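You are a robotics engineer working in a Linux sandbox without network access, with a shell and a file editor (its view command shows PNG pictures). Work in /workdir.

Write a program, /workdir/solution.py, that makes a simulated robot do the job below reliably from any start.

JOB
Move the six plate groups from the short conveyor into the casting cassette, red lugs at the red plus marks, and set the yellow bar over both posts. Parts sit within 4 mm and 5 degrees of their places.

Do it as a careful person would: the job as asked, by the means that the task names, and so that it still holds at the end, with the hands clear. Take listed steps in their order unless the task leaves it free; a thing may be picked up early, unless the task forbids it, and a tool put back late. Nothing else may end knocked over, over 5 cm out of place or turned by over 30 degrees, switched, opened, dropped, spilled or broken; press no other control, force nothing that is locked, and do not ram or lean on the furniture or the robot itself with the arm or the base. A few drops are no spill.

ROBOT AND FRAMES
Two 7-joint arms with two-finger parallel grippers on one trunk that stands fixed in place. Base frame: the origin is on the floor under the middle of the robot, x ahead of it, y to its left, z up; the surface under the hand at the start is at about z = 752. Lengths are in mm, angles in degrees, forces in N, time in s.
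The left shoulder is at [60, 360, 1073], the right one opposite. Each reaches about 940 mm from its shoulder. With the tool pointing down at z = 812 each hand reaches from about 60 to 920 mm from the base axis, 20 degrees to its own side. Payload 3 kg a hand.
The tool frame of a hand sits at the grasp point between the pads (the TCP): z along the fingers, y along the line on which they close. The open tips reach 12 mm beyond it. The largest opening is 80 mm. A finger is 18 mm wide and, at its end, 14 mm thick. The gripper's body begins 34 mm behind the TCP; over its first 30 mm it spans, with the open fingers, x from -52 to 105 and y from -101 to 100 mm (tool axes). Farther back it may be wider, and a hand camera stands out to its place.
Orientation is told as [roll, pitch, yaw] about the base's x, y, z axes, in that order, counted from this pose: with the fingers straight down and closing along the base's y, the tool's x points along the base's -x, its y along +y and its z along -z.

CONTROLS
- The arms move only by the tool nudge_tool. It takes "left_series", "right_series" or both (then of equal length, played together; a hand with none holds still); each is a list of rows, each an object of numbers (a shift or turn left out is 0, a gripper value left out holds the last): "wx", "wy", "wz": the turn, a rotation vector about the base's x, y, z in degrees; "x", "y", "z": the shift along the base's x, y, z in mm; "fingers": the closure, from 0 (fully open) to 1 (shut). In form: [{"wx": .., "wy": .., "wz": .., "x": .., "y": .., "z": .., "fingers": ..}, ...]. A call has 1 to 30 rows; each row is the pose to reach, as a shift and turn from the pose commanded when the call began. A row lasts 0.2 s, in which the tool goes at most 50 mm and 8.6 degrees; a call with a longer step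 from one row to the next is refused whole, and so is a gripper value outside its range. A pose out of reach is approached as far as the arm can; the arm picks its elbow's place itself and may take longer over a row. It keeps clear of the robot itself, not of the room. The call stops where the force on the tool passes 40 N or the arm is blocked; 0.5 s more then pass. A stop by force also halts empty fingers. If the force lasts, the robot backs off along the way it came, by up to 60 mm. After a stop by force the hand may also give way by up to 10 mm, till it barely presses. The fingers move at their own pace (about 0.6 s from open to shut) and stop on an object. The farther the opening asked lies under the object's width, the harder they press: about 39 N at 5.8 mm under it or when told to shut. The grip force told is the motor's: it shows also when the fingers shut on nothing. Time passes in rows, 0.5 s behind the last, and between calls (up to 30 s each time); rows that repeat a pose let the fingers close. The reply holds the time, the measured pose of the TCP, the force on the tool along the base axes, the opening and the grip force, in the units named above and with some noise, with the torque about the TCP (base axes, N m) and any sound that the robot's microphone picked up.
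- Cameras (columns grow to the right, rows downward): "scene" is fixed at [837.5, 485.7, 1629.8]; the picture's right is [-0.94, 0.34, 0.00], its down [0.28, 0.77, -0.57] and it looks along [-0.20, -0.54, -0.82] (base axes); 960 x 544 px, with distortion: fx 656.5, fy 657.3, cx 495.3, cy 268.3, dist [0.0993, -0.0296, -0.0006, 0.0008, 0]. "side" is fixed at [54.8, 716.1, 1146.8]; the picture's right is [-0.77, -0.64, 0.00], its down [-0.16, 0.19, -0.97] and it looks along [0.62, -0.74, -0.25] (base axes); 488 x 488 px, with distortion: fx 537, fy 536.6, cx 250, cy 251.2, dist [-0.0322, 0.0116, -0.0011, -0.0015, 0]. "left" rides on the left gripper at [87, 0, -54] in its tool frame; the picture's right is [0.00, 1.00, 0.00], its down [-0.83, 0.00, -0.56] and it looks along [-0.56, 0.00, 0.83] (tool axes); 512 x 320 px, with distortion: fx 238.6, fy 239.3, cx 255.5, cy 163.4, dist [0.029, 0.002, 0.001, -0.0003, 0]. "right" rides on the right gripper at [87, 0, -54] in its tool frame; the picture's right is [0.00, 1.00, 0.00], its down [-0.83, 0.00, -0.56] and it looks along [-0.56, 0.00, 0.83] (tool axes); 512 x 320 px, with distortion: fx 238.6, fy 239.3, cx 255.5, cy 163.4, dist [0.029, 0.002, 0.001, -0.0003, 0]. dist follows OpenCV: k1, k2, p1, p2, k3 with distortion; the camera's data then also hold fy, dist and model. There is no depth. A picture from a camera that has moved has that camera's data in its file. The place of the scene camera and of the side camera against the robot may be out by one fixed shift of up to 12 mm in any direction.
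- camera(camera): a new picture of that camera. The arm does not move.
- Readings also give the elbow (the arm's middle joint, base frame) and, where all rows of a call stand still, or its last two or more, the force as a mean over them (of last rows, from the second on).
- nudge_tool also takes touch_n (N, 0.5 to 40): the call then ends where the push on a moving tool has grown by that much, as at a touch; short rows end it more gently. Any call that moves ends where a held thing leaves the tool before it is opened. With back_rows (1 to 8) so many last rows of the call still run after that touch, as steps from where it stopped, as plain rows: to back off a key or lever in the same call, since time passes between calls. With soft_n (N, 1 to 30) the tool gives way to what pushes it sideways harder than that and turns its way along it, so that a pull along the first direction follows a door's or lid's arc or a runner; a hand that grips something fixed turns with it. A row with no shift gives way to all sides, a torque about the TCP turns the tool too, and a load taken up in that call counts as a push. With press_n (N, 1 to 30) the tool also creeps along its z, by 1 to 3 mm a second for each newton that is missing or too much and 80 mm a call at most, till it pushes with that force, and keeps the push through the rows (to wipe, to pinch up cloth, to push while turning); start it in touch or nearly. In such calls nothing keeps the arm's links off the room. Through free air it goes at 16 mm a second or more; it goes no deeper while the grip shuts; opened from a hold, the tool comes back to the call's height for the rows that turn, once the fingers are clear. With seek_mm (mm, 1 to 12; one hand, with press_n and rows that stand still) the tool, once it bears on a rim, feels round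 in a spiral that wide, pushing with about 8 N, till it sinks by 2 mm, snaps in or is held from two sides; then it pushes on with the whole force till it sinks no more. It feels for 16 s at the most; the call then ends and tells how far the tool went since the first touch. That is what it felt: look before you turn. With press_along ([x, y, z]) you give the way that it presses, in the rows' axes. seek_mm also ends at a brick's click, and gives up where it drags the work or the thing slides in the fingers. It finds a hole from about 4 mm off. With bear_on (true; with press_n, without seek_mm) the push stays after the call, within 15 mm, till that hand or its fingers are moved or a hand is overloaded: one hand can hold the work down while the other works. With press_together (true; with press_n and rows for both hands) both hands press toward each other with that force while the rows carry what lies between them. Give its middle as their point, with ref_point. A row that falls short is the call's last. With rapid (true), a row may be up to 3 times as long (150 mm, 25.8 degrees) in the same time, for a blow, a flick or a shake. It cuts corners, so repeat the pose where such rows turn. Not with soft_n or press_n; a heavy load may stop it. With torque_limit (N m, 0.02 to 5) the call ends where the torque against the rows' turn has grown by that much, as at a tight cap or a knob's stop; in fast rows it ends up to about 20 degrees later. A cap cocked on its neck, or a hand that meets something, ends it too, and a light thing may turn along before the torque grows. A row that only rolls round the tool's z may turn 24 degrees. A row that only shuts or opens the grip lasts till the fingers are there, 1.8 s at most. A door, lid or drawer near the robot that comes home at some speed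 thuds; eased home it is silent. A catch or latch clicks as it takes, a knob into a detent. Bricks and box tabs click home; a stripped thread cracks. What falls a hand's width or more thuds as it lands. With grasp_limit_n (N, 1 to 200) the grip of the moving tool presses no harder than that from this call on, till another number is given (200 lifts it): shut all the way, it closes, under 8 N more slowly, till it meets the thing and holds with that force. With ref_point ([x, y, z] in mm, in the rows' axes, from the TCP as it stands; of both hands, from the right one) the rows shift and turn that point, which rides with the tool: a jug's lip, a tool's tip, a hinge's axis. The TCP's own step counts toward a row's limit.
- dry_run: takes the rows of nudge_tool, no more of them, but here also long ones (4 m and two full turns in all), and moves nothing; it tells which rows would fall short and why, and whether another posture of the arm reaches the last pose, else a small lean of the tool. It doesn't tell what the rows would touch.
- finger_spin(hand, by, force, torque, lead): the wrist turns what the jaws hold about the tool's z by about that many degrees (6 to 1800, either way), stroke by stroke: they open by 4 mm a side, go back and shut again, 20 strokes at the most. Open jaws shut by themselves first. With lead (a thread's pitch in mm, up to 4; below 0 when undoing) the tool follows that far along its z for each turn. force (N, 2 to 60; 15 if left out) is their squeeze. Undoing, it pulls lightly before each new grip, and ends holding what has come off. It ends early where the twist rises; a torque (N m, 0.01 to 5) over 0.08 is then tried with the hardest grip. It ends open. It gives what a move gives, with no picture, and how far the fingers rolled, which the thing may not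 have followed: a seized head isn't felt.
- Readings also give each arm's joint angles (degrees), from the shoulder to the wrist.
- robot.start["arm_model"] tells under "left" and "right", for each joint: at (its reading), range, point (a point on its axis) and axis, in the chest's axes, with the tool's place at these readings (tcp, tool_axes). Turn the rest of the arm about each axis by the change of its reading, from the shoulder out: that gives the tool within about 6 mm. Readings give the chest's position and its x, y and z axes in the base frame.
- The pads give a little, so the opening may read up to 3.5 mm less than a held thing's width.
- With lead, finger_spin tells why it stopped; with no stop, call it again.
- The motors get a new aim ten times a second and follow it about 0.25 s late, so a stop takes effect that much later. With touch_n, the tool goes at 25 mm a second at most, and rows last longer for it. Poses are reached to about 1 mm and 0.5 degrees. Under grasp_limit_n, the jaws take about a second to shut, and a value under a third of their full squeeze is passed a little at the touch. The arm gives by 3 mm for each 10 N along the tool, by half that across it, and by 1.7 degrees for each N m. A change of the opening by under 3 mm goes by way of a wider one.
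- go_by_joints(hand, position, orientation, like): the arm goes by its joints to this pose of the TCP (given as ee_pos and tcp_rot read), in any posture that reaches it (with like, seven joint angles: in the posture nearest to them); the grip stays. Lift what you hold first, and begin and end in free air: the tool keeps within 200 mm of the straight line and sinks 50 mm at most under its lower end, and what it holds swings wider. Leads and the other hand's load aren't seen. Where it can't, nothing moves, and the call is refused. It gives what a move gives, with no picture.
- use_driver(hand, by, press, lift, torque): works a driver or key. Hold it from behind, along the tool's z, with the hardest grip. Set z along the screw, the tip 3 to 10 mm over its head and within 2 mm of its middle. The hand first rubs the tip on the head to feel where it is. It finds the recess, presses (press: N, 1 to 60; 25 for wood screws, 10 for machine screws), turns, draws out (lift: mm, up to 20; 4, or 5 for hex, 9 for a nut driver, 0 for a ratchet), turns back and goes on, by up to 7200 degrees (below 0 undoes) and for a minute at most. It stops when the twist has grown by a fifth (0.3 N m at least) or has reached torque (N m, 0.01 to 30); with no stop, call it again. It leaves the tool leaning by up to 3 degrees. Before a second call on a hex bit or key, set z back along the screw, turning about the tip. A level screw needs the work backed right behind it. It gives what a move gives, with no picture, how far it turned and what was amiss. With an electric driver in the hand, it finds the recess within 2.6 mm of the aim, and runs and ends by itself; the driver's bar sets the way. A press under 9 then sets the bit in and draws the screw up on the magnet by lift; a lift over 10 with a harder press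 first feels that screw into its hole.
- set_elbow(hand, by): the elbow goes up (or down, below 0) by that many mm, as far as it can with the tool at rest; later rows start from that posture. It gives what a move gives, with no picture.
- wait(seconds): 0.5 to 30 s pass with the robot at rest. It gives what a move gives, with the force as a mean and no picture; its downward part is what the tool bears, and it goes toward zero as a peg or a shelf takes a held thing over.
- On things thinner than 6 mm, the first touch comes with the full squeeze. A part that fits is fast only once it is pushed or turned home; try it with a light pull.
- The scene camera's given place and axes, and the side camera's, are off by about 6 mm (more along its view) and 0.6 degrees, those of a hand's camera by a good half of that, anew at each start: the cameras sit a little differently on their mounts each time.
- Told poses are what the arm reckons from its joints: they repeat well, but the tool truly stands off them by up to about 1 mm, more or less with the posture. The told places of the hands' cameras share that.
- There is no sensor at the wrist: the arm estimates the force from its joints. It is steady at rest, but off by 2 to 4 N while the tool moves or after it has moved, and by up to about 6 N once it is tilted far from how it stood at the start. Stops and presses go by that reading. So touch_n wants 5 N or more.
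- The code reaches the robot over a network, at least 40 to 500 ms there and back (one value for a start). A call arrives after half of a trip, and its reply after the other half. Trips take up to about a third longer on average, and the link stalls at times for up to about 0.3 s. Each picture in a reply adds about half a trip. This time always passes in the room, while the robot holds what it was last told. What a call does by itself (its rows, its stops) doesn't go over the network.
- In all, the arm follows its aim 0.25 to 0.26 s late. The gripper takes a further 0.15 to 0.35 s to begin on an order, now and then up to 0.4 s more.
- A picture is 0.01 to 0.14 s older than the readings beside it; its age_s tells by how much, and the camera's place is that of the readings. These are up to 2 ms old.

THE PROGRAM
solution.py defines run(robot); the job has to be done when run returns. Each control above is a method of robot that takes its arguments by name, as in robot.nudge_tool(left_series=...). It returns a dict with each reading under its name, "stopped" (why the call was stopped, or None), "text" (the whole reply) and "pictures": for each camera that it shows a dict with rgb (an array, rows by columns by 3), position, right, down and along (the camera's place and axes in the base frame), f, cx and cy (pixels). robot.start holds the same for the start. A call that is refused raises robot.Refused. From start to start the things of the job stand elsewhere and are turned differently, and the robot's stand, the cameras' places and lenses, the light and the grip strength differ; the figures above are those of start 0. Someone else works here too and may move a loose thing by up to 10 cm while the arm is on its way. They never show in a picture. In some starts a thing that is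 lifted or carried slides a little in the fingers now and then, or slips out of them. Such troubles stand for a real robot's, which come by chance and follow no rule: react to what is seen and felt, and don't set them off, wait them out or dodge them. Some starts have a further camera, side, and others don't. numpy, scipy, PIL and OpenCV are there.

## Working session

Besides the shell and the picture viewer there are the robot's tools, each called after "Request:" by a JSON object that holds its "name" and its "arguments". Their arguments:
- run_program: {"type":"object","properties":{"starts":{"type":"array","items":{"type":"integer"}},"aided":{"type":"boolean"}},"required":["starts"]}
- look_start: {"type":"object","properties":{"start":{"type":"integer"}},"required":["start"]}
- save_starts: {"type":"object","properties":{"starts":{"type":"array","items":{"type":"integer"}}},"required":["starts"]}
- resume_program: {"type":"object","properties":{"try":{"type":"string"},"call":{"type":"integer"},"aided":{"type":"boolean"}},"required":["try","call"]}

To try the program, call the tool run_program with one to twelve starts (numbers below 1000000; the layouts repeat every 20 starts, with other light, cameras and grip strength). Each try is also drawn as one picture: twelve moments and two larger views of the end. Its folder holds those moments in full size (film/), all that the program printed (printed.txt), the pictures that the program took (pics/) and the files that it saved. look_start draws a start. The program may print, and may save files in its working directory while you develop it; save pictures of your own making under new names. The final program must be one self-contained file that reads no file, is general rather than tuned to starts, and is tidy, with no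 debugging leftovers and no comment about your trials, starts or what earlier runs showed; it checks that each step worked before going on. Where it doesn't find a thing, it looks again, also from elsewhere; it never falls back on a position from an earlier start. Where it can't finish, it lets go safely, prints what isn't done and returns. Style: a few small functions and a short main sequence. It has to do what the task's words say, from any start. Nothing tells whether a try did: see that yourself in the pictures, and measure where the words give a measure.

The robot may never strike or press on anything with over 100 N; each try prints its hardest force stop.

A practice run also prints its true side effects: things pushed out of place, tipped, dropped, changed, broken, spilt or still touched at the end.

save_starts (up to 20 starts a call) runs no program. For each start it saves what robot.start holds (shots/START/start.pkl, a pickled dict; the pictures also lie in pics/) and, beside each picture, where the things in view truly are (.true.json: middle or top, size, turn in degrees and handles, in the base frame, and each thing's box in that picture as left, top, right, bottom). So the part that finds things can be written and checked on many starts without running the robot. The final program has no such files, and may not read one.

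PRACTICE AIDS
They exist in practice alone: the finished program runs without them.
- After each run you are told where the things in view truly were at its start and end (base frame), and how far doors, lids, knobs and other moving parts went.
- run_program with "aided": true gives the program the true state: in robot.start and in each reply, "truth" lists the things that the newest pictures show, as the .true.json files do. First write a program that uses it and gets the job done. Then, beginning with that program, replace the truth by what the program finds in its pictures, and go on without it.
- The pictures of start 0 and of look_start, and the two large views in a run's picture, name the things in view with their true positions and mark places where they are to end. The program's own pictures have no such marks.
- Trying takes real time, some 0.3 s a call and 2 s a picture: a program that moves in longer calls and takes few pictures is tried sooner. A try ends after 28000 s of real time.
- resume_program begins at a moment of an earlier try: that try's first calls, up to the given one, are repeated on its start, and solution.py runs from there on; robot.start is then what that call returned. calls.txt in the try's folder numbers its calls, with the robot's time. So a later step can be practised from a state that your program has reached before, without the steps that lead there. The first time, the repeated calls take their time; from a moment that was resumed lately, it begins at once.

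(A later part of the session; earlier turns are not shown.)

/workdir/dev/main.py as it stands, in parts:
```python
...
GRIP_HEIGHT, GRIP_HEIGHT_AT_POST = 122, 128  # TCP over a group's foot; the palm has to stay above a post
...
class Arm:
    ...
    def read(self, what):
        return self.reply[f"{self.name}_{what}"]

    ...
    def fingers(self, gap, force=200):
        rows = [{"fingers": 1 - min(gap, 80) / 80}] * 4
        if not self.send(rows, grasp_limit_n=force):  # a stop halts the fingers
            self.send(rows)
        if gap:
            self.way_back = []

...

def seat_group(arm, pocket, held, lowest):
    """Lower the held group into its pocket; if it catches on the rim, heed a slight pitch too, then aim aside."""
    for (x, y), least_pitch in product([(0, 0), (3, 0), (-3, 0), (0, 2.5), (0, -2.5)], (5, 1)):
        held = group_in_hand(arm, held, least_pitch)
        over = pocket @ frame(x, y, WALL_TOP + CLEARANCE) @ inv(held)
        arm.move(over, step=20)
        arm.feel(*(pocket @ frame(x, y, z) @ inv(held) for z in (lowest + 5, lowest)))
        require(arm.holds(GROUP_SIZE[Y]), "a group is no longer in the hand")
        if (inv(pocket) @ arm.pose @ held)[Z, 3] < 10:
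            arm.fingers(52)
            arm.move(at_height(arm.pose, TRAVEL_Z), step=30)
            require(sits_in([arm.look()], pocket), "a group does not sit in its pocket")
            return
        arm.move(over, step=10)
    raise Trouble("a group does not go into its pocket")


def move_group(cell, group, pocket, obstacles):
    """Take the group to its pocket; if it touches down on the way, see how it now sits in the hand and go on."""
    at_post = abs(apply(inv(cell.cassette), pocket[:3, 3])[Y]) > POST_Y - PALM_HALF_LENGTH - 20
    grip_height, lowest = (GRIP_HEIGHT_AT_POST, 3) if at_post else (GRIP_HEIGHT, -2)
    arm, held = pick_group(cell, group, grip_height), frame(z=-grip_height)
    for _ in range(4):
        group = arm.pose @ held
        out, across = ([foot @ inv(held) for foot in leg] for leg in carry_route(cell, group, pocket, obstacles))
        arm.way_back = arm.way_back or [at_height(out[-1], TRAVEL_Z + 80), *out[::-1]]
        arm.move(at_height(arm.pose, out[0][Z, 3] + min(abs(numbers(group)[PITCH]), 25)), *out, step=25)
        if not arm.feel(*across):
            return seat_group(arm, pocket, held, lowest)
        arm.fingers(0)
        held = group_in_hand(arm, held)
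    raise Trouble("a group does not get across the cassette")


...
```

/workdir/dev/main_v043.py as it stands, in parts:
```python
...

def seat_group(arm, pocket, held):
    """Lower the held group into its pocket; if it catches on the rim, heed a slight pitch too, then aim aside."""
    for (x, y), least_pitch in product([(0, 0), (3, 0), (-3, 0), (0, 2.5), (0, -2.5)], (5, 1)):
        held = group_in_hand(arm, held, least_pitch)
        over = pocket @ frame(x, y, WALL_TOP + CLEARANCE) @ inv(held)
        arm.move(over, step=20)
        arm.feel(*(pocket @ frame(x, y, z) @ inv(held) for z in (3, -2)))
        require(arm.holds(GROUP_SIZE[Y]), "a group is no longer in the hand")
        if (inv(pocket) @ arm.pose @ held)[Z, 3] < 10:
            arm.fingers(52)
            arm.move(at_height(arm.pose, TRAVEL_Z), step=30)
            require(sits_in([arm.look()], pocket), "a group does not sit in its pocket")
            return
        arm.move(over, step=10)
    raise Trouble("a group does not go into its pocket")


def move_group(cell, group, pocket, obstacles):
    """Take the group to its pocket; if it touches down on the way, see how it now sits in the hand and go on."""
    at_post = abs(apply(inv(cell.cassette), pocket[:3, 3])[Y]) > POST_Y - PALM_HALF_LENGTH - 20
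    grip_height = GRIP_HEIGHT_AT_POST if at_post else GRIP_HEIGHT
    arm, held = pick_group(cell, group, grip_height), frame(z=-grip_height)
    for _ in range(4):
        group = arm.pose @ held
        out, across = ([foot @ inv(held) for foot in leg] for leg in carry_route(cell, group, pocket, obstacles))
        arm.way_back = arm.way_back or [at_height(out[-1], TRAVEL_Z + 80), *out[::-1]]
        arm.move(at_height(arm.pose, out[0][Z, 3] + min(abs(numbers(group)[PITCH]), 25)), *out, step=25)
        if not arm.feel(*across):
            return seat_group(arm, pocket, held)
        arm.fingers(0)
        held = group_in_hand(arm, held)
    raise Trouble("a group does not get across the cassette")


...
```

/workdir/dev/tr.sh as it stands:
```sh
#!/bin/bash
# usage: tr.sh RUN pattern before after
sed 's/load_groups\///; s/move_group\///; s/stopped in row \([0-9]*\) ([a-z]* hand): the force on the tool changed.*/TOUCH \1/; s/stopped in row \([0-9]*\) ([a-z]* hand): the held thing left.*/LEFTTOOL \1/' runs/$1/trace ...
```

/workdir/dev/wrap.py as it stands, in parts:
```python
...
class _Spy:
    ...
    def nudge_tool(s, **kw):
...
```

```bash
cd /workdir; for s in 1002 1005 1006 1010; do echo == $s; dev/tr.sh 044_start$s "carry_with_both" 0 2 | grep -v "^--"; done; grep -c "with right" runs/044_*/trace.txt
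```

```text
== 1002
447.1 #149 set_bar/carry_with_both left n4 [400.5, 519.4, 1180.2] [0.0, 0.0, -0.2] F [0.3, 1.2, 1.0] gap 49.9 0.0  
452.0 #150 set_bar/carry_with_both left n21 [253.3, 158.8, 1002.0] [-0.2, -0.2, -89.5] F [-0.4, 1.0, 2.0] gap 49.9 0.1  
      truth ('hold', (256.0, -83.0, 766.0), -90.0, 0)
456.6 #151 set_bar/carry_with_both left n10 [254.6, 158.2, 811.3] [0.0, 0.0, -89.5] F [0.2, 1.0, 2.9] gap 49.9 0.0  
460.3 #152 set_bar/carry_with_both right n11 [256.4, -116.1, 808.4] [0.1, -0.1, 90.4] F [1.4, 0.1, -5.9] gap 17.8 43.0  
      truth ('hold', (256.0, -116.0, 790.0), -90.0, 0)
463.2 #153 set_bar/carry_with_both left n11 [254.2, 157.5, 772.9] [0.0, 0.1, -90.0] F [0.4, 0.5, 3.3] gap 49.9 0.0  
465.4 #154 set_bar/carry_with_both left n4 [254.2, 157.5, 772.9] [-0.1, 0.1, -89.7] F [1.1, 0.1, 2.4] gap 27.9 43.0  
472.1 #155 set_bar/carry_with_both left n30 [333.9, 188.9, 947.9] [-0.1, 0.2, -89.7] F [-0.7, -0.6, 2.2] gap 27.9 43.3  
      with right [336.0, -85.3, 981.9] [-0.1, 0.0, 90.3] F [-0.6, 2.3, -5.6] gap 17.8 43.0
      truth ('hold', (336.0, -85.0, 964.0), -90.0, 1)
475.9 #156 set_bar/carry_with_both left n12 [422.8, 223.6, 947.9] [-0.1, 0.2, -89.7] F [0.7, -2.0, 1.8] gap 27.9 42.8  
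      with right [424.9, -50.4, 982.6] [-0.1, 0.0, 90.3] F [0.1, 3.5, -5.8] gap 17.8 42.8
      truth ('hold', (425.0, -50.0, 965.0), -90.0, 0)
477.6 #157 set_bar/carry_with_both/release_bar left n4 [422.7, 223.7, 947.8] [0.4, 0.0, -90.2] F [-0.4, 0.6, 1.9] gap 44.0 0.1  
      truth ('hold', (425.0, -50.0, 965.0), -90.0, 1)
480.2 #158 set_bar/carry_with_both/release_bar left n9 [421.9, 223.5, 1048.0] [0.4, 0.0, -90.2] F [0.2, 0.1, 0.9] gap 44.0 0.1  
485.1 #159 set_bar/carry_with_both left n21 [399.9, 520.2, 1179.7] [-0.4, 0.1, 0.2] F [0.6, 0.0, 1.2] gap 44.0 0.2  
      truth ('hold', (424.0, -51.0, 965.0), -90.0, 1)
487.2 #160 set_bar right n7 [425.0, -50.0, 983.1] [0.1, 0.2, 90.4] F [0.4, 2.2, -6.7] gap 17.8 43.2  
== 1005
420.2 #150 set_bar/carry_with_both left n4 [399.7, 520.2, 1180.3] [-0.4, 0.1, 0.0] F [-1.4, -0.1, 0.3] gap 50.0 0.0  
425.0 #151 set_bar/carry_with_both left n21 [257.9, 161.2, 1001.7] [0.1, 0.1, -90.3] F [-0.4, 1.1, 1.2] gap 50.0 0.0  
429.2 #152 set_bar/carry_with_both left n10 [257.6, 161.7, 812.4] [0.2, -0.2, -90.2] F [-0.1, 0.8, 0.4] gap 50.0 0.1  
      truth ('hold', (257.0, 17.0, 766.0), -90.0, 0)
433.9 #153 set_bar/carry_with_both right n21 [256.3, -113.9, 808.9] [0.1, 0.1, 89.7] F [-1.0, 1.0, -4.6] gap 18.0 41.1  
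      truth ('hold', (256.0, -113.0, 791.0), -90.0, 0)
436.9 #154 set_bar/carry_with_both left n12 [257.4, 160.7, 771.9] [0.0, 0.2, -90.2] F [-0.6, 1.1, 0.3] gap 50.0 0.0  
438.7 #155 set_bar/carry_with_both left n4 [257.4, 160.6, 771.9] [-0.1, 0.2, -90.3] F [-0.9, 2.1, 0.5] gap 28.0 40.9  
445.3 #156 set_bar/carry_with_both left n30 [337.8, 191.9, 945.7] [-0.1, 0.2, -90.3] F [-0.3, -0.5, 0.9] gap 28.0 40.9  
      with right [336.6, -82.7, 982.0] [0.1, 0.1, 89.7] F [-0.6, -0.9, -3.1] gap 18.0 41.1
      truth ('hold', (337.0, -82.0, 964.0), -90.0, 0)
448.2 #157 set_bar/carry_with_both left n12 [426.4, 224.7, 946.2] [0.0, 0.4, -90.2] F [0.2, 1.1, 0.4] gap 28.0 40.9  
      with right [425.7, -49.9, 981.9] [0.1, -0.2, 89.8] F [-1.6, -0.7, -6.2] gap 18.0 40.7
      truth ('hold', (426.0, -49.0, 964.0), -90.0, 0)
450.0 #158 set_bar/carry_with_both/release_bar left n4 [426.6, 224.7, 945.5] [0.0, 0.3, -90.2] F [0.2, 1.1, 0.5] gap 44.0 0.1  
452.4 #159 set_bar/carry_with_both/release_bar left n9 [426.2, 224.2, 1045.6] [0.0, 0.4, -90.2] F [-1.4, 1.2, 0.1] gap 44.0 0.1  
457.1 #160 set_bar/carry_with_both left n21 [400.4, 520.3, 1180.5] [-0.1, -0.3, 0.1] F [-0.4, -0.1, -0.2] gap 44.0 0.1  
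459.1 #161 set_bar right n7 [425.1, -50.1, 982.7] [0.2, 0.0, 89.8] F [-1.4, -0.7, -4.1] gap 18.0 40.7  
      truth ('hold', (425.0, -49.0, 964.0), -90.0, 0)
== 1006
454.0 #151 set_bar/carry_with_both right n4 [399.4, -520.3, 1179.3] [0.0, 0.2, 0.2] F [0.3, -0.2, 1.5] gap 50.0 0.0  
458.9 #152 set_bar/carry_with_both right n21 [255.6, -158.9, 1002.5] [0.1, -0.3, 89.6] F [-0.4, -0.6, 1.7] gap 50.0 0.0  
463.0 #153 set_bar/carry_with_both right n10 [255.6, -160.5, 812.3] [-0.3, 0.0, 89.6] F [0.4, 0.5, 3.0] gap 50.0 0.0  
      truth ('hold', (258.0, 42.0, 766.0), -92.0, 0)
466.8 #154 set_bar/carry_with_both left n15 [258.0, 115.2, 807.9] [0.1, -0.2, -90.1] F [-1.3, -0.1, -4.0] gap 18.0 36.1  
      truth ('hold', (257.0, 115.0, 790.0), -90.0, 0)
469.9 #155 set_bar/carry_with_both right n12 [255.7, -159.2, 771.6] [-0.3, 0.0, 89.6] F [0.8, -0.1, 2.2] gap 50.0 0.1  
472.0 #156 set_bar/carry_with_both right n4 [255.7, -159.3, 771.6] [-0.1, 0.4, 89.7] F [0.3, -0.4, 1.9] gap 28.0 36.0  
478.7 #157 set_bar/carry_with_both left n30 [329.8, 65.9, 982.7] [-0.1, 0.1, -90.2] F [-0.7, -0.9, -4.8] gap 18.0 35.7  
      with right [327.7, -209.1, 946.8] [0.1, 0.0, 89.7] F [-1.4, 0.0, 1.8] gap 28.0 36.1
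      truth ('hold', (329.0, 66.0, 964.0), -90.0, 1)
482.3 #158 set_bar/carry_with_both left n14 [426.2, -0.2, 982.6] [-0.1, 0.2, -90.2] F [0.1, -0.6, -5.2] gap 18.0 35.8  
      with right [423.9, -275.1, 946.8] [0.1, 0.1, 89.7] F [-0.9, 0.4, 2.1] gap 28.0 36.5
      truth ('hold', (425.0, -1.0, 964.0), -90.0, 0)
484.2 #159 set_bar/carry_with_both/release_bar right n4 [423.9, -275.1, 946.7] [0.1, 0.1, 89.1] F [0.5, -0.3, 1.4] gap 44.0 0.0  
      truth ('hold', (425.0, -1.0, 964.0), -90.0, 1)
486.7 #160 set_bar/carry_with_both/release_bar right n9 [424.3, -274.5, 1047.3] [0.1, 0.1, 89.1] F [0.1, -1.8, 1.8] gap 44.0 0.0  
491.6 #161 set_bar/carry_with_both right n21 [399.9, -520.3, 1179.7] [0.3, -0.1, 0.1] F [0.0, -1.5, 1.0] gap 44.0 0.2  
493.7 #162 set_bar left n7 [426.1, -0.2, 983.5] [0.0, 0.3, -90.6] F [-0.8, -0.3, -4.1] gap 18.0 36.0  
      truth ('hold', (425.0, -1.0, 965.0), -91.0, 0)
== 1010
470.1 #151 set_bar/carry_with_both right n4 [400.4, -519.5, 1179.7] [0.2, 0.2, -0.1] F [-1.0, -0.4, -1.1] gap 49.9 0.0  
475.1 #152 set_bar/carry_with_both right n21 [305.6, -227.2, 1002.0] [-0.3, -0.1, 90.2] F [-1.3, -1.6, -1.3] gap 49.9 0.1  
478.2 #153 set_bar/carry_with_both right n10 [307.0, -225.7, 812.4] [0.4, 0.1, 90.2] F [-3.1, -1.2, -0.3] gap 49.9 0.1  
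481.8 #154 set_bar/carry_with_both left n14 [305.0, 48.5, 808.5] [-0.1, 0.1, -90.0] F [-1.4, -2.3, -5.2] gap 17.9 23.8  
      truth ('hold', (305.0, 49.0, 790.0), -90.0, 0)
485.0 #155 set_bar/carry_with_both right n12 [305.8, -226.4, 772.2] [-0.2, 0.1, 90.1] F [-2.4, -1.5, 1.1] gap 49.9 0.0  
487.1 #156 set_bar/carry_with_both right n4 [305.9, -226.5, 772.1] [-0.2, 0.0, 90.1] F [-2.9, -1.2, 0.0] gap 28.1 23.8  
494.1 #157 set_bar/carry_with_both left n30 [395.9, 48.8, 983.1] [0.0, 0.1, -90.1] F [-1.6, 1.2, -4.6] gap 17.9 23.9  
      with right [395.6, -226.7, 946.4] [0.0, 0.0, 89.9] F [-1.0, -0.8, -1.4] gap 28.1 23.7
      truth ('hold', (396.0, 49.0, 965.0), -90.0, 0)
496.9 #158 set_bar/carry_with_both left n10 [474.9, 48.9, 983.0] [0.0, 0.0, -90.0] F [-1.3, -0.2, -5.1] gap 17.9 23.8  
      with right [475.2, -226.3, 946.4] [0.0, 0.1, 90.0] F [-1.4, 0.1, -1.3] gap 28.1 23.9
      truth ('hold', (475.0, 49.0, 965.0), -90.0, 0)
499.0 #159 set_bar/carry_with_both/release_bar right n4 [475.2, -226.3, 946.4] [0.0, 0.1, 90.0] F [-1.0, -0.3, -1.3] gap 43.9 0.0  
501.9 #160 set_bar/carry_with_both/release_bar right n10 [475.4, -226.3, 1046.7] [0.0, 0.1, 90.0] F [-2.7, -1.7, -1.7] gap 43.9 0.1  
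506.9 #161 set_bar/carry_with_both right n21 [399.9, -520.0, 1179.4] [-0.3, -0.1, 0.1] F [-1.4, 0.0, -0.2] gap 43.9 0.1  
509.1 #162 set_bar left n7 [474.9, 48.9, 982.7] [0.1, 0.3, -90.0] F [0.1, -1.0, -4.1] gap 17.9 23.9  
      truth ('hold', (475.0, 49.0, 964.0), -90.0, 0)
runs/044_start1002/trace.txt:2
runs/044_start1005/trace.txt:2
runs/044_start1006/trace.txt:2
runs/044_start1007/trace.txt:2
runs/044_start1008/trace.txt:2
runs/044_start1009/trace.txt:2
runs/044_start1010/trace.txt:2
runs/044_start1012/trace.txt:2
runs/044_start1014/trace.txt:2
runs/044_start1018/trace.txt:2
```

```bash
cd /workdir; python - <<'E'
import re,glob
for run in ('043','044'):
  rows=[]
  for f in sorted(glob.glob(f'runs/{run}_*/trace.txt')):
    L=[l for l in open(f) if re.match(r'[\d.]+ #\d+ load_groups/move_group/seat_group (left|right) n',l)]
    P=[]
    for l in L:
        m=re.search(r'n(\d+) \[([^\]]*)\] \[([^\]]*)\] F \[([^\]]*)\] gap ([\d.]+) ([\d.]+)(.*)',l)
        P.append((int(m[1]),[float(v) for v in m[2].split(',')],[float(v) for v in m[4].split(',')],float(m[5]),m[7]))
    for a,b in zip(P,P[1:]):
        if a[0]>10 and a[1][2]<900 and b[0]==4:
            rows.append((round(a[1][2],1),round(b[1][2]-a[1][2],1),round(a[2][2]),'T' if 'changed' in a[4] else 'S' if 'limit' in a[4] else '', 'STOP' if 'limit' in b[4] else ''))
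  print(run,'end',[r for r in rows if r[0]>877.5]); print(run,'inner',[r for r in rows if r[0]<=877.5])
E
python - <<'E'
import pickle
d=pickle.load(open('/workdir/shots/1000/start.pkl','rb')); print(d['text'][:1500])
E
```

```text
043 end [(880.1, 0.0, -6, '', ''), (882.4, 0.0, -15, 'T', ''), (879.5, -0.5, -10, '', ''), (880.4, -0.4, -5, '', ''), (880.2, -0.3, -14, 'T', ''), (879.7, 0.0, -10, 'T', ''), (879.8, 0.1, -5, '', ''), (879.7, 0.1, -12, 'T', ''), (880.0, -0.7, -9, '', ''), (880.0, -0.2, -6, '', ''), (880.8, 0.0, -14, 'T', ''), (880.2, 0.1, -11, 'T', ''), (881.9, 0.0, -5, '', ''), (879.9, 0.0, -12, 'S', ''), (881.6, -1.0, -5, '', ''), (879.6, 0.3, -5, '', ''), (882.5, -0.1, -12, 'T', ''), (879.6, 0.1, -6, '', ''), (879.1, 0.0, -6, '', ''), (879.4, 0.1, -11, 'T', ''), (882.7, -1.3, -7, '', ''), (879.6, -0.2, -12, 'T', 'STOP'), (879.5, 0.0, -11, 'T', '')]
043 inner [(874.3, 0.0, -10, 'T', ''), (874.9, -0.1, -2, '', ''), (873.8, -0.2, -8, '', ''), (872.7, -0.9, -10, '', ''), (873.6, -2.0, -3, '', ''), (872.6, 0.0, -9, '', ''), (873.6, -1.8, -7, '', ''), (873.5, 0.0, -6, '', ''), (873.5, -0.1, -5, '', ''), (873.1, 0.0, -5, '', ''), (873.4, 0.0, -10, 'T', ''), (872.8, -0.1, -7, '', ''), (873.0, 0.0, -12, 'T', ''), (873.6, 0.0, -11, 'T', ''), (873.9, 0.0, -10, 'T', ''), (873.5, 0.0, -8, '', ''), (873.3, 0.0, -8, '', ''), (872.7, -2.1, -9, '', ''), (874.3, -0.1, -7, '', ''), (873.7, 0.0, -8, '', ''), (874.8, -0.1, -3, '', ''), (874.4, 0.1, -4, '', ''), (875.2, -0.1, -3, '', ''), (874.4, -0.2, -11, 'T', ''), (874.0, -0.2, -11, 'T', ''), (874.7, 0.0, -10, 'T', ''), (874.4, 0.0, -9, 'T', ''), (873.2, 0.0, -6, '', ''), (873.9, 0.0, -8, 'T', ''), (874.2, 0.1, -4, '', ''), (873.6, 0.0, -9, 'T', ''), (873.4, 0.0, -12, 'T', ''), (873.0, 0.0, -7, '', ''), (873.6, 0.0, -6, '',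 ''), (873.2, -1.3, -7, '', ''), (872.5, 0.3, -7, '', ''), (873.5, 0.2, -9, '', '')]
044 end [(881.7, 0.2, -14, '', ''), (882.1, -0.1, -9, '', ''), (883.0, 0.1, -13, '', ''), (881.5, 0.5, -11, '', ''), (883.6, -0.3, -10, '', ''), (881.8, -2.0, -11, '', 'STOP'), (883.6, 0.0, -12, '', ''), (881.9, 0.5, -12, '', ''), (883.7, 0.1, -12, '', ''), (883.7, -2.0, -11, '', 'STOP'), (882.5, 0.0, -12, '', ''), (882.1, -0.2, -11, '', ''), (883.0, -0.5, -12, '', ''), (882.7, -0.6, -11, '', ''), (882.1, 1.0, -13, '', ''), (881.9, 0.0, -13, '', ''), (882.7, 0.1, -13, '', ''), (882.4, 0.0, -12, '', ''), (882.3, -2.1, -12, '', 'STOP'), (882.1, 0.0, -13, '', '')]
044 inner [(873.7, 0.0, -4, '', ''), (873.3, 0.0, -11, 'T', ''), (873.1, 0.0, -11, 'T', ''), (875.1, -0.7, -14, 'T', ''), (873.7, -0.3, -12, 'T', ''), (874.3, 0.0, -12, 'T', ''), (874.6, -0.1, -11, 'T', ''), (874.0, -0.6, -12, 'T', ''), (873.3, 0.0, -11, 'T', ''), (875.9, 0.0, -10, 'T', ''), (875.1, 0.0, -10, 'T', ''), (873.9, 0.0, -7, '', ''), (873.6, 0.0, -12, 'T', ''), (874.2, 0.0, -11, 'T', ''), (874.3, 0.0, -11, 'T', ''), (873.8, -0.6, -14, 'T', ''), (873.6, 0.2, -8, '', ''), (873.8, 0.0, -10, 'T', ''), (873.6, 0.1, -7, '', ''), (874.2, -0.1, -6, '', ''), (875.2, -1.3, -9, '', ''), (873.8, 0.0, -11, 'T', ''), (873.7, 0.0, -4, '', ''), (873.3, 0.2, -7, '', ''), (873.2, 0.0, -11, 'T', ''), (875.1, -0.1, -13, 'T', ''), (874.4, 0.0, -10, 'T', ''), (873.2, 0.0, -12, 'T', ''), (873.0, 0.0, -6, '', ''), (874.0, 0.2, -7, '', ''), (874.3, 0.0, -8, '', ''), (872.9, -1.5, -5, '', ''), (875.5, -0.2, -12, 'T', ''), (873.8, -0.1, -7, '', ''), (873.5, 0.0, -4, '', ''), (874.4, 0.0, -10, 'T', ''), (874.1, 0.0, -12, 'T', ''), (873.3, -0.1, -7, '', ''), (873.5, 0.0, -9, '', ''), (873.3, -0.1, -4, '', '')]
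time_s: 0.0
left_ee_pos: [600.9, 345.6, 1061.4]
left_tcp_rot: [0.0, 0.0, -0.1]
left_contact_force: [0.0, 0.0, 0.0]
left_moment: [0.0, 0.0, 0.0]
left_finger_gap: 80.0
left_finger_force: 0.0
left_joint angles: [1.5, -0.5, 0.0, 120.7, 0.0, 59.9, 1.5]
left_elbow: [140.1, 358.0, 1390.0]
right_ee_pos: [568.5, -200.3, 1095.2]
right_tcp_rot: [0.0, 0.0, -0.2]
right_contact_force: [0.0, 0.0, 0.0]
right_moment: [0.0, 0.0, 0.0]
right_finger_gap: 80.0
right_finger_force: 0.1
right_joint angles: [12.5, -3.5, 4.8, 119.1, 0.3, 64.4, 17.3]
right_elbow: [120.0, -340.1, 1393.1]
chest position: [-0.0, -0.1, 1073.0]
chest axes: [[1.0, -0.0004, 0.0], [0.0004, 1.0, 0.0], [0.0, 0.0, 1.0]]
```

```bash
cd /workdir; cat > solution.py <<'E'
def run(robot):
    r = robot.start
    def go(z, n=3, **kw):
        nonlocal r
        dz = z - r['left_ee_pos'][2]
        r = robot.nudge_tool(left_series=[{'z': dz * min(1, (i + 1) / max(1, n - 1))} for i in range(n)], **kw)
    def grip(f, force=200):
        nonlocal r
        r = robot.nudge_tool(left_series=[{'fingers': f}] * 4, grasp_limit_n=force)
    for soft in (0, 1):
        for top in (882, 884, 886, 888):
            out = []
            for k in range(7):
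                go(881.5); grip(1); go(top + 6, 4); go(top, 4)
                z0 = r['left_ee_pos'][2]; s0 = bool(r['stopped'])
                s1 = False
                if soft:
                    grip(1, 3); s1 = bool(r['stopped'])
                f = r['left_contact_force'][2]
                grip(0.35)
                out.append((z0, r['left_ee_pos'][2], f, 'a' * s0 + 'b' * s1 + 'STOP' * bool(r['stopped'])))
                if r['stopped']: grip(0.35)
            print(soft, top, out)
    go(1000, 8)
E
```

```text
(no output)
```

Request:
{"name": "resume_program", "arguments": {"try": "044_start1008", "call": 103}}

```text
start 1008: the program ran to its end; ended at 784 s after 309 calls; force stops 2, the hardest at 40 N; side effects: none; picture: runs/045_start1008/film.png
truly, at the start (base frame, mm): red-tipped plate group middle [665.0, 200.0, 873.0], turned 0.0 degrees; red-tipped plate group middle [665.0, 100.0, 873.0], turned 0.0 degrees; red-tipped plate group middle [665.0, 0.0, 873.0], turned 0.0 degrees; red-tipped plate group middle [665.0, -100.0, 873.0], turned 0.0 degrees; red-tipped plate group middle [665.0, -200.0, 873.0], turned 0.0 degrees; red-tipped plate group middle [665.0, -300.0, 873.0], turned 0.0 degrees; hold-down bar middle [321.0, -49.0, 766.0], turned -86.0 degrees; leaflet middle [882.0, -61.0, 1073.0], turned -90.0 degrees; cell link middle [475.0, 445.0, 751.0], turned 0.0 degrees
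truly, at the end (base frame, mm): red-tipped plate group middle [475.0, 150.0, 827.0], turned 0.0 degrees; red-tipped plate group middle [475.0, 71.0, 827.0], turned 180.0 degrees; red-tipped plate group middle [665.0, 0.0, 873.0], turned 0.0 degrees; red-tipped plate group middle [474.0, -91.0, 827.0], turned -180.0 degrees; red-tipped plate group middle [665.0, -200.0, 873.0], turned 0.0 degrees; red-tipped plate group middle [474.0, -251.0, 827.0], turned -179.0 degrees; hold-down bar middle [306.0, -50.0, 766.0], turned -90.0 degrees; cell link middle [475.0, 445.0, 751.0], turned 0.0 degrees; cell link middle [475.0, 495.0, 751.0], turned 0.0 degrees; blue connector middle [355.0, -570.0, 756.0], turned 0.0 degrees; red connector middle [345.0, -625.0, 756.0], turned 0.0 degrees; blue lead middle [490.0, -572.0, 749.0]
0 882 [(882.6, 881.4, -9.3, ''), (886.2, 886.2, 5.0, ''), (882.2, 881.5, -11.9, ''), (882.0, 882.2, -11.6, ''), (882.4, 881.7, -9.4, ''), (886.2, 886.2, 6.5, ''), (882.6, 880.9, -13.1, '')]
0 884 [(886.8, 886.8, 0.5, ''), (883.5, 883.8, -11.3, ''), (884.4, 884.4, -11.0, ''), (885.2, 885.2, -10.0, ''), (884.4, 884.4, -11.4, ''), (884.6, 884.6, -10.9, ''), (885.0, 884.7, -12.8, '')]
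0 886 [(886.8, 885.4, -11.0, ''), (886.7, 886.9, -13.2, ''), (885.6, 885.3, -11.7, ''), (886.0, 885.7, -11.1, ''), (886.8, 885.8, -12.2, ''), (886.6, 886.0, -14.6, ''), (886.2, 885.7, -12.8, '')]
0 888 [(888.2, 888.1, -12.3, ''), (889.9, 890.1, -14.1, ''), (888.4, 888.5, -10.5, ''), (888.2, 887.7, -11.0, ''), (888.7, 888.9, -13.1, ''), (888.3, 888.8, -11.7, ''), (888.1, 888.1, -12.8, '')]
1 882 [(884.8, 885.0, 0.1, ''), (882.9, 886.2, -1.9, ''), (882.5, 886.3, -1.9, ''), (882.7, 885.8, -3.3, ''), (882.1, 885.7, -2.3, ''), (882.3, 886.0, -1.4, ''), (882.2, 886.0, -2.2, '')]
1 884 [(884.2, 888.3, -3.5, ''), (883.9, 888.1, -1.1, ''), (884.5, 888.4, -1.9, ''), (884.1, 888.5, -1.6, ''), (884.8, 889.2, -1.3, ''), (885.3, 888.3, -1.7, ''), (884.0, 887.3, -3.5, '')]
1 886 [(886.1, 889.5, -2.1, ''), (890.8, 893.5, -4.6, ''), (886.3, 889.7, -1.3, ''), (885.2, 889.2, -1.9, ''), (890.0, 894.1, -2.4, ''), (886.7, 890.7, -1.2, ''), (886.0, 891.7, 4.2, '')]
1 888 [(887.3, 891.5, 0.2, ''), (888.4, 893.1, 3.1, ''), (887.5, 891.2, -2.2, ''), (887.8, 891.6, -2.2, ''), (887.9, 891.2, -1.9, ''), (887.8, 890.9, -1.8, ''), (891.8, 892.1, 1.9, '')]
```

```bash
cd /workdir; cp dev/main.py dev/main_v044.py; python - <<'E'
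p='dev/main.py'; s=open(p).read()
def rep(a,b):
    global s
    assert s.count(a)==1,a
    s=s.replace(a,b)
rep("def seat_group(arm, pocket, held, lowest):","def seat_group(arm, pocket, held):")
rep("for z in (lowest + 5, lowest)))","for z in (8, 3)))")
rep("    grip_height, lowest = (GRIP_HEIGHT_AT_POST, 3) if at_post else (GRIP_HEIGHT, -2)\n","    grip_height = GRIP_HEIGHT_AT_POST if at_post else GRIP_HEIGHT\n")
rep("return seat_group(arm, pocket, held, lowest)","return seat_group(arm, pocket, held)")
rep("""            arm.fingers(52)
""","""            arm.fingers(0, force=3)  # the group slides down the last bit
            arm.fingers(52)
""")
open(p,'w').write(s)
E
awk 'length>120' dev/main.py; diff dev/main_v043.py dev/main.py; cp dev/main.py solution.py; python -m pyflakes solution.py 2>&1 | head; python -c "import ast;ast.parse(open('/workdir/solution.py').read())"
```

```text
31a32
> SHOULDER_X, SHOULDER_Y, LEAST_REACH = 60, 360, 280  # a hand can't rise closer to its shoulder than that
398c399,401
<         self.send([{"fingers": 1 - min(gap, 80) / 80}] * 4, grasp_limit_n=force)
---
>         rows = [{"fingers": 1 - min(gap, 80) / 80}] * 4
>         if not self.send(rows, grasp_limit_n=force):  # a stop halts the fingers
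>             self.send(rows)
403c406
<         """Go through the poses on straight lines, easing in and out; False if the arm was stopped."""
---
>         """Go through the poses on straight lines, easing in and out; False if the arm was stopped or fell short."""
415c418
<             if not self.send(rows, **options):
---
>             if not self.send(rows, **options) or not alike(self.pose, pose, 15, 6):
420,421c423,424
<         require(self.follow(goals, step), f"the {self.name} hand was stopped: {self.reply['stopped']}")
<         require(alike(self.pose, goals[-1], 8, 3), f"the {self.name} hand fell short of its aim")
---
>         arrived = self.follow(goals, step) and alike(self.pose, goals[-1], 8, 3)
>         require(arrived, f"the {self.name} hand did not get to its aim: {self.reply['stopped'] or 'it fell short'}")
577c580
<         arm.feel(*(pocket @ frame(x, y, z) @ inv(held) for z in (3, -2)))
---
>         arm.feel(*(pocket @ frame(x, y, z) @ inv(held) for z in (8, 3)))
579a583
>             arm.fingers(0, force=3)  # the group slides down the last bit
709a714,716
>     ahead, aside = (raised @ bar_end)[:2, 3] * (1, helper.side) - (SHOULDER_X, SHOULDER_Y)
>     if np.hypot(ahead, aside) < LEAST_REACH:
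>         raised = frame(y=arm.side * (aside + np.sqrt(LEAST_REACH ** 2 - ahead ** 2))) @ raised
python3.13: No module named pyflakes
```

Request:
{"name": "run_program", "arguments": {"starts": [50,51,52,53,54,55,56,57,58,59], "aided": false}}

```text
start 50: the program ran to its end; ended at 596 s after 182 calls; force stops 0; side effects: none; picture: runs/046_start50/film.png
truly, at the start (base frame, mm): red-tipped plate group middle [665.0, 300.0, 873.0], turned 0.0 degrees; red-tipped plate group middle [665.0, 200.0, 873.0], turned 0.0 degrees; red-tipped plate group middle [665.0, 100.0, 873.0], turned 0.0 degrees; red-tipped plate group middle [665.0, 0.0, 873.0], turned 0.0 degrees; red-tipped plate group middle [665.0, -100.0, 873.0], turned 0.0 degrees; red-tipped plate group middle [665.0, -200.0, 873.0], turned 0.0 degrees; hold-down bar middle [342.0, -18.0, 766.0], turned -89.0 degrees; leaflet middle [879.0, 43.0, 1073.0], turned -91.0 degrees
truly, at the end (base frame, mm): red-tipped plate group middle [474.0, 250.0, 827.0], turned 0.0 degrees; red-tipped plate group middle [474.0, 171.0, 827.0], turned -179.0 degrees; red-tipped plate group middle [474.0, 90.0, 827.0], turned 1.0 degrees; red-tipped plate group middle [475.0, 10.0, 827.0], turned -180.0 degrees; red-tipped plate group middle [475.0, -69.0, 827.0], turned 0.0 degrees; red-tipped plate group middle [474.0, -150.0, 827.0], turned -180.0 degrees; hold-down bar middle [475.0, 50.0, 914.0], turned -90.0 degrees; red connector middle [345.0, -525.0, 756.0], turned 0.0 degrees; blue connector middle [355.0, -470.0, 756.0], turned 0.0 degrees; red lead middle [480.0, -527.0, 749.0]; cell link middle [475.0, 545.0, 751.0], turned 0.0 degrees; blue lead middle [490.0, -472.0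, 749.0]; cell link middle [475.0, 595.0, 751.0], turned 0.0 degrees; push-in vent plug middle [380.0, 682.0, 758.0], turned -90.0 degrees
Done: six groups sit in the cassette and the bar lies over both posts.

start 51: the program ran to its end; ended at 632 s after 201 calls; force stops 0; side effects: none; picture: runs/046_start51/film.png
truly, at the start (base frame, mm): red-tipped plate group middle [615.0, 150.0, 873.0], turned 0.0 degrees; red-tipped plate group middle [615.0, 50.0, 873.0], turned 0.0 degrees; red-tipped plate group middle [611.0, -48.0, 873.0], turned 1.0 degrees; red-tipped plate group middle [615.0, -150.0, 873.0], turned 0.0 degrees; red-tipped plate group middle [615.0, -250.0, 873.0], turned 0.0 degrees; red-tipped plate group middle [615.0, -350.0, 873.0], turned 0.0 degrees; hold-down bar middle [288.0, -110.0, 766.0], turned -90.0 degrees; leaflet middle [825.0, -98.0, 1073.0], turned -89.0 degrees; cell link middle [425.0, 395.0, 751.0], turned 0.0 degrees; cell link middle [425.0, 445.0, 751.0], turned 0.0 degrees
truly, at the end (base frame, mm): red-tipped plate group middle [426.0, 99.0, 827.0], turned -1.0 degrees; red-tipped plate group middle [426.0, 20.0, 827.0], turned 180.0 degrees; red-tipped plate group middle [426.0, -61.0, 827.0], turned -1.0 degrees; red-tipped plate group middle [424.0, -140.0, 827.0], turned 179.0 degrees; red-tipped plate group middle [426.0, -221.0, 827.0], turned -1.0 degrees; red-tipped plate group middle [424.0, -300.0, 827.0], turned 179.0 degrees; hold-down bar middle [425.0, -101.0, 914.0], turned -90.0 degrees; push-in vent plug middle [330.0, 532.0, 758.0], turned -90.0 degrees; cell link middle [425.0, 495.0, 751.0], turned 0.0 degrees; cell link middle [425.0, 545.0, 751.0], turned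 0.0 degrees; cell link middle [425.0, 445.0, 751.0], turned 0.0 degrees; cell link middle [425.0, 595.0, 751.0], turned 0.0 degrees; blue connector middle [305.0, -620.0, 756.0], turned 0.0 degrees; blue lead middle [440.0, -622.0, 749.0]; cell link middle [425.0, 395.0, 751.0], turned 0.0 degrees
Looking again: the right hand did not get to its aim: stopped in row 8 (right hand): the held thing left the tool; the commanded pose is now the measured one
Done: six groups sit in the cassette and the bar lies over both posts.

start 52: the program ran to its end; ended at 570 s after 197 calls; force stops 0; side effects: none; picture: runs/046_start52/film.png
truly, at the start (base frame, mm): red-tipped plate group middle [765.0, 100.0, 873.0], turned 0.0 degrees; red-tipped plate group middle [765.0, 0.0, 873.0], turned 0.0 degrees; red-tipped plate group middle [768.0, -92.0, 873.0], turned -87.0 degrees; red-tipped plate group middle [765.0, -200.0, 873.0], turned 0.0 degrees; red-tipped plate group middle [765.0, -300.0, 873.0], turned 0.0 degrees; red-tipped plate group middle [767.0, -412.0, 873.0], turned -88.0 degrees; hold-down bar middle [442.0, -184.0, 766.0], turned -91.0 degrees; cell link middle [575.0, 345.0, 751.0], turned 0.0 degrees; cell link middle [575.0, 395.0, 751.0], turned 0.0 degrees; cell link middle [575.0, 445.0, 751.0], turned 0.0 degrees
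truly, at the end (base frame, mm): red-tipped plate group middle [574.0, 50.0, 827.0], turned 0.0 degrees; red-tipped plate group middle [575.0, -30.0, 827.0], turned 180.0 degrees; red-tipped plate group middle [575.0, -109.0, 827.0], turned 0.0 degrees; red-tipped plate group middle [575.0, -189.0, 827.0], turned 180.0 degrees; red-tipped plate group middle [576.0, -271.0, 827.0], turned 0.0 degrees; red-tipped plate group middle [575.0, -351.0, 827.0], turned -180.0 degrees; hold-down bar middle [575.0, -150.0, 914.0], turned -90.0 degrees; push-in vent plug middle [480.0, 483.0, 758.0], turned -90.0 degrees
Looking again: a group is no longer in the hand
Done: six groups sit in the cassette and the bar lies over both posts.

start 53: the program ran to its end; ended at 523 s after 182 calls; force stops 0; side effects: none; picture: runs/046_start53/film.png
truly, at the start (base frame, mm): red-tipped plate group middle [665.0, 250.0, 873.0], turned 0.0 degrees; red-tipped plate group middle [665.0, 150.0, 873.0], turned 0.0 degrees; red-tipped plate group middle [665.0, 50.0, 873.0], turned 0.0 degrees; red-tipped plate group middle [665.0, -50.0, 873.0], turned 0.0 degrees; red-tipped plate group middle [665.0, -150.0, 873.0], turned 0.0 degrees; red-tipped plate group middle [665.0, -250.0, 873.0], turned 0.0 degrees; hold-down bar middle [332.0, 2.0, 766.0], turned -91.0 degrees; leaflet middle [876.0, 0.0, 1073.0], turned -90.0 degrees; cell link middle [475.0, 495.0, 751.0], turned 0.0 degrees
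truly, at the end (base frame, mm): red-tipped plate group middle [474.0, 200.0, 827.0], turned 0.0 degrees; red-tipped plate group middle [476.0, 119.0, 827.0], turned -180.0 degrees; red-tipped plate group middle [475.0, 40.0, 827.0], turned 0.0 degrees; red-tipped plate group middle [475.0, -40.0, 827.0], turned 180.0 degrees; red-tipped plate group middle [476.0, -120.0, 827.0], turned 0.0 degrees; red-tipped plate group middle [475.0, -200.0, 827.0], turned 180.0 degrees; hold-down bar middle [476.0, 0.0, 914.0], turned -90.0 degrees; blue connector middle [355.0, -520.0, 756.0], turned 0.0 degrees; red connector middle [345.0, -575.0, 756.0], turned 0.0 degrees; push-in vent plug middle [380.0, 632.0, 758.0], turned -90.0 degrees; cell link middle [475.0, 545.0, 751.0], turned 0.0 degrees; cell link middle [475.0, 495.0, 751.0], turned 0.0 degrees; blue lead middle [490.0, -522.0, 749.0]; red lead middle [480.0, -577.0, 749.0]; cell link middle [475.0, 595.0, 751.0], turned 0.0 degrees
Done: six groups sit in the cassette and the bar lies over both posts.

start 54: the program ran to its end; ended at 705 s after 224 calls; force stops 0; side effects: none; picture: runs/046_start54/film.png
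truly, at the start (base frame, mm): red-tipped plate group middle [765.0, 98.0, 873.0], turned 1.0 degrees; red-tipped plate group middle [765.0, 0.0, 873.0], turned 0.0 degrees; red-tipped plate group middle [765.0, -100.0, 873.0], turned 0.0 degrees; red-tipped plate group middle [765.0, -200.0, 873.0], turned 0.0 degrees; red-tipped plate group middle [768.0, -303.0, 873.0], turned 0.0 degrees; red-tipped plate group middle [765.0, -400.0, 873.0], turned 0.0 degrees; hold-down bar middle [447.0, -226.0, 766.0], turned -89.0 degrees; cell link middle [575.0, 345.0, 751.0], turned 0.0 degrees; leaflet middle [976.0, -150.0, 1073.0], turned -90.0 degrees; cell link middle [575.0, 395.0, 751.0], turned 0.0 degrees
truly, at the end (base frame, mm): red-tipped plate group middle [574.0, 50.0, 827.0], turned 0.0 degrees; red-tipped plate group middle [575.0, -30.0, 827.0], turned 180.0 degrees; red-tipped plate group middle [575.0, -110.0, 827.0], turned 0.0 degrees; red-tipped plate group middle [576.0, -190.0, 827.0], turned 180.0 degrees; red-tipped plate group middle [574.0, -270.0, 827.0], turned 0.0 degrees; red-tipped plate group middle [575.0, -349.0, 827.0], turned -180.0 degrees; hold-down bar middle [575.0, -150.0, 914.0], turned -90.0 degrees; push-in vent plug middle [480.0, 482.0, 758.0], turned -90.0 degrees
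Looking again: a group is no longer in the hand
Looking again: the right hand did not get to its aim: stopped in row 10 (right hand): the held thing left the tool; the commanded pose is now the measured one
Done: six groups sit in the cassette and the bar lies over both posts.

start 55: the program ran to its end; ended at 539 s after 181 calls; force stops 0; side effects: none; picture: runs/046_start55/film.png
truly, at the start (base frame, mm): red-tipped plate group middle [615.0, 150.0, 873.0], turned 0.0 degrees; red-tipped plate group middle [615.0, 50.0, 873.0], turned 0.0 degrees; red-tipped plate group middle [615.0, -50.0, 873.0], turned 0.0 degrees; red-tipped plate group middle [615.0, -150.0, 873.0], turned 0.0 degrees; red-tipped plate group middle [615.0, -250.0, 873.0], turned 0.0 degrees; red-tipped plate group middle [615.0, -350.0, 873.0], turned 0.0 degrees; hold-down bar middle [270.0, -98.0, 766.0], turned -91.0 degrees; leaflet middle [828.0, -103.0, 1073.0], turned -91.0 degrees
truly, at the end (base frame, mm): red-tipped plate group middle [426.0, 99.0, 827.0], turned 0.0 degrees; red-tipped plate group middle [425.0, 19.0, 827.0], turned 180.0 degrees; red-tipped plate group middle [425.0, -60.0, 827.0], turned 0.0 degrees; red-tipped plate group middle [425.0, -140.0, 827.0], turned 180.0 degrees; red-tipped plate group middle [426.0, -221.0, 827.0], turned 0.0 degrees; red-tipped plate group middle [425.0, -300.0, 827.0], turned -180.0 degrees; hold-down bar middle [425.0, -99.0, 914.0], turned -90.0 degrees; push-in vent plug middle [330.0, 532.0, 758.0], turned -90.0 degrees; cell link middle [425.0, 495.0, 751.0], turned 0.0 degrees; cell link middle [425.0, 545.0, 751.0], turned 0.0 degrees; cell link middle [425.0, 445.0, 751.0],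 turned 0.0 degrees; cell link middle [425.0, 595.0, 751.0], turned 0.0 degrees; blue connector middle [305.0, -620.0, 756.0], turned 0.0 degrees; blue lead middle [440.0, -622.0, 749.0]; cell link middle [425.0, 395.0, 751.0], turned 0.0 degrees
Done: six groups sit in the cassette and the bar lies over both posts.

start 56: the program ran to its end; ended at 649 s after 203 calls; force stops 0; side effects: none; picture: runs/046_start56/film.png
truly, at the start (base frame, mm): red-tipped plate group middle [765.0, 250.0, 873.0], turned 0.0 degrees; red-tipped plate group middle [765.0, 150.0, 873.0], turned 0.0 degrees; red-tipped plate group middle [765.0, 50.0, 873.0], turned 0.0 degrees; red-tipped plate group middle [765.0, -50.0, 873.0], turned 0.0 degrees; red-tipped plate group middle [765.0, -150.0, 873.0], turned 0.0 degrees; red-tipped plate group middle [765.0, -250.0, 873.0], turned 0.0 degrees; hold-down bar middle [435.0, 44.0, 766.0], turned -93.0 degrees; red connector middle [445.0, -575.0, 756.0], turned 0.0 degrees; blue connector middle [455.0, -520.0, 756.0], turned 0.0 degrees; red lead middle [580.0, -577.0, 749.0]; blue lead middle [590.0, -522.0, 749.0]; cell link middle [575.0, 495.0, 751.0], turned 0.0 degrees; cell link middle [575.0, 545.0, 751.0], turned 0.0 degrees
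truly, at the end (base frame, mm): red-tipped plate group middle [575.0, 199.0, 827.0], turned 0.0 degrees; red-tipped plate group middle [574.0, 119.0, 827.0], turned -180.0 degrees; red-tipped plate group middle [575.0, 40.0, 827.0], turned 0.0 degrees; red-tipped plate group middle [575.0, -41.0, 827.0], turned -180.0 degrees; red-tipped plate group middle [574.0, -120.0, 827.0], turned 0.0 degrees; red-tipped plate group middle [576.0, -201.0, 827.0], turned -180.0 degrees; hold-down bar middle [575.0, -1.0, 914.0], turned -90.0 degrees; blue connector middle [455.0, -520.0, 756.0], turned 0.0 degrees; red connector middle [445.0, -575.0, 756.0], turned 0.0 degrees; push-in vent plug middle [480.0, 632.0, 758.0], turned -90.0 degrees
Looking again: the right hand did not get to its aim: stopped in row 9 (right hand): the held thing left the tool; the commanded pose is now the measured one
Done: six groups sit in the cassette and the bar lies over both posts.

start 57: the program ran to its end; ended at 501 s after 184 calls; force stops 0; side effects: none; picture: runs/046_start57/film.png
truly, at the start (base frame, mm): red-tipped plate group middle [762.0, 250.0, 873.0], turned -3.0 degrees; red-tipped plate group middle [765.0, 150.0, 873.0], turned 0.0 degrees; red-tipped plate group middle [765.0, 50.0, 873.0], turned 0.0 degrees; red-tipped plate group middle [779.0, -50.0, 873.0], turned -3.0 degrees; red-tipped plate group middle [765.0, -150.0, 873.0], turned 0.0 degrees; red-tipped plate group middle [765.0, -250.0, 873.0], turned 0.0 degrees; hold-down bar middle [438.0, -110.0, 766.0], turned -90.0 degrees
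truly, at the end (base frame, mm): red-tipped plate group middle [575.0, 200.0, 827.0], turned 0.0 degrees; red-tipped plate group middle [576.0, 120.0, 827.0], turned -180.0 degrees; red-tipped plate group middle [576.0, 40.0, 827.0], turned 0.0 degrees; red-tipped plate group middle [576.0, -40.0, 827.0], turned -180.0 degrees; red-tipped plate group middle [574.0, -121.0, 827.0], turned 0.0 degrees; red-tipped plate group middle [576.0, -200.0, 827.0], turned -179.0 degrees; hold-down bar middle [575.0, -1.0, 914.0], turned -90.0 degrees; blue connector middle [455.0, -520.0, 756.0], turned 0.0 degrees; red connector middle [445.0, -575.0, 756.0], turned 0.0 degrees; push-in vent plug middle [480.0, 632.0, 758.0], turned -90.0 degrees
Done: six groups sit in the cassette and the bar lies over both posts.

start 58: the program ran to its end; ended at 536 s after 184 calls; force stops 0; side effects: none; picture: runs/046_start58/film.png
truly, at the start (base frame, mm): red-tipped plate group middle [715.0, 250.0, 873.0], turned 0.0 degrees; red-tipped plate group middle [715.0, 150.0, 873.0], turned 0.0 degrees; red-tipped plate group middle [715.0, 50.0, 873.0], turned 0.0 degrees; red-tipped plate group middle [717.0, -49.0, 873.0], turned 3.0 degrees; red-tipped plate group middle [715.0, -150.0, 873.0], turned 0.0 degrees; red-tipped plate group middle [715.0, -250.0, 873.0], turned 0.0 degrees; hold-down bar middle [380.0, 88.0, 766.0], turned -87.0 degrees; cell link middle [525.0, 495.0, 751.0], turned 0.0 degrees; leaflet middle [922.0, -7.0, 1073.0], turned -88.0 degrees
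truly, at the end (base frame, mm): red-tipped plate group middle [525.0, 200.0, 827.0], turned 0.0 degrees; red-tipped plate group middle [524.0, 120.0, 827.0], turned 180.0 degrees; red-tipped plate group middle [524.0, 41.0, 827.0], turned 0.0 degrees; red-tipped plate group middle [525.0, -39.0, 827.0], turned 179.0 degrees; red-tipped plate group middle [526.0, -120.0, 827.0], turned 0.0 degrees; red-tipped plate group middle [525.0, -199.0, 827.0], turned -180.0 degrees; hold-down bar middle [525.0, -1.0, 914.0], turned -90.0 degrees; blue connector middle [405.0, -520.0, 756.0], turned 0.0 degrees; red connector middle [395.0, -575.0, 756.0], turned 0.0 degrees; push-in vent plug middle [430.0, 633.0, 758.0], turned -90.0 degrees; cell link middle [525.0, 545.0, 751.0], turned 0.0 degrees; cell link middle [525.0, 495.0, 751.0], turned 0.0 degrees
Done: six groups sit in the cassette and the bar lies over both posts.

start 59: the program ran to its end; ended at 548 s after 180 calls; force stops 0; side effects: none; picture: runs/046_start59/film.png
truly, at the start (base frame, mm): red-tipped plate group middle [665.0, 200.0, 873.0], turned 0.0 degrees; red-tipped plate group middle [665.0, 100.0, 873.0], turned 0.0 degrees; red-tipped plate group middle [665.0, 0.0, 873.0], turned 0.0 degrees; red-tipped plate group middle [665.0, -100.0, 873.0], turned 0.0 degrees; red-tipped plate group middle [665.0, -200.0, 873.0], turned 0.0 degrees; red-tipped plate group middle [665.0, -300.0, 873.0], turned 0.0 degrees; hold-down bar middle [338.0, -23.0, 766.0], turned -91.0 degrees; leaflet middle [870.0, -47.0, 1073.0], turned -90.0 degrees
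truly, at the end (base frame, mm): red-tipped plate group middle [475.0, 149.0, 827.0], turned 0.0 degrees; red-tipped plate group middle [476.0, 69.0, 827.0], turned -180.0 degrees; red-tipped plate group middle [475.0, -11.0, 827.0], turned 0.0 degrees; red-tipped plate group middle [475.0, -90.0, 827.0], turned 180.0 degrees; red-tipped plate group middle [474.0, -171.0, 827.0], turned 0.0 degrees; red-tipped plate group middle [475.0, -251.0, 827.0], turned 180.0 degrees; hold-down bar middle [476.0, -50.0, 914.0], turned -90.0 degrees; push-in vent plug middle [380.0, 583.0, 758.0], turned -90.0 degrees; blue connector middle [355.0, -570.0, 756.0], turned 0.0 degrees; cell link middle [475.0, 495.0, 751.0], turned 0.0 degrees; cell link middle [475.0, 545.0, 751.0], turned 0.0 degrees; red connector middle [345.0, -625.0, 756.0], turned 0.0 degrees; blue lead middle [490.0, -572.0, 749.0]; cell link middle [475.0, 445.0, 751.0], turned 0.0 degrees; cell link middle [475.0, 595.0, 751.0], turned 0.0 degrees
Done: six groups sit in the cassette and the bar lies over both posts.
```

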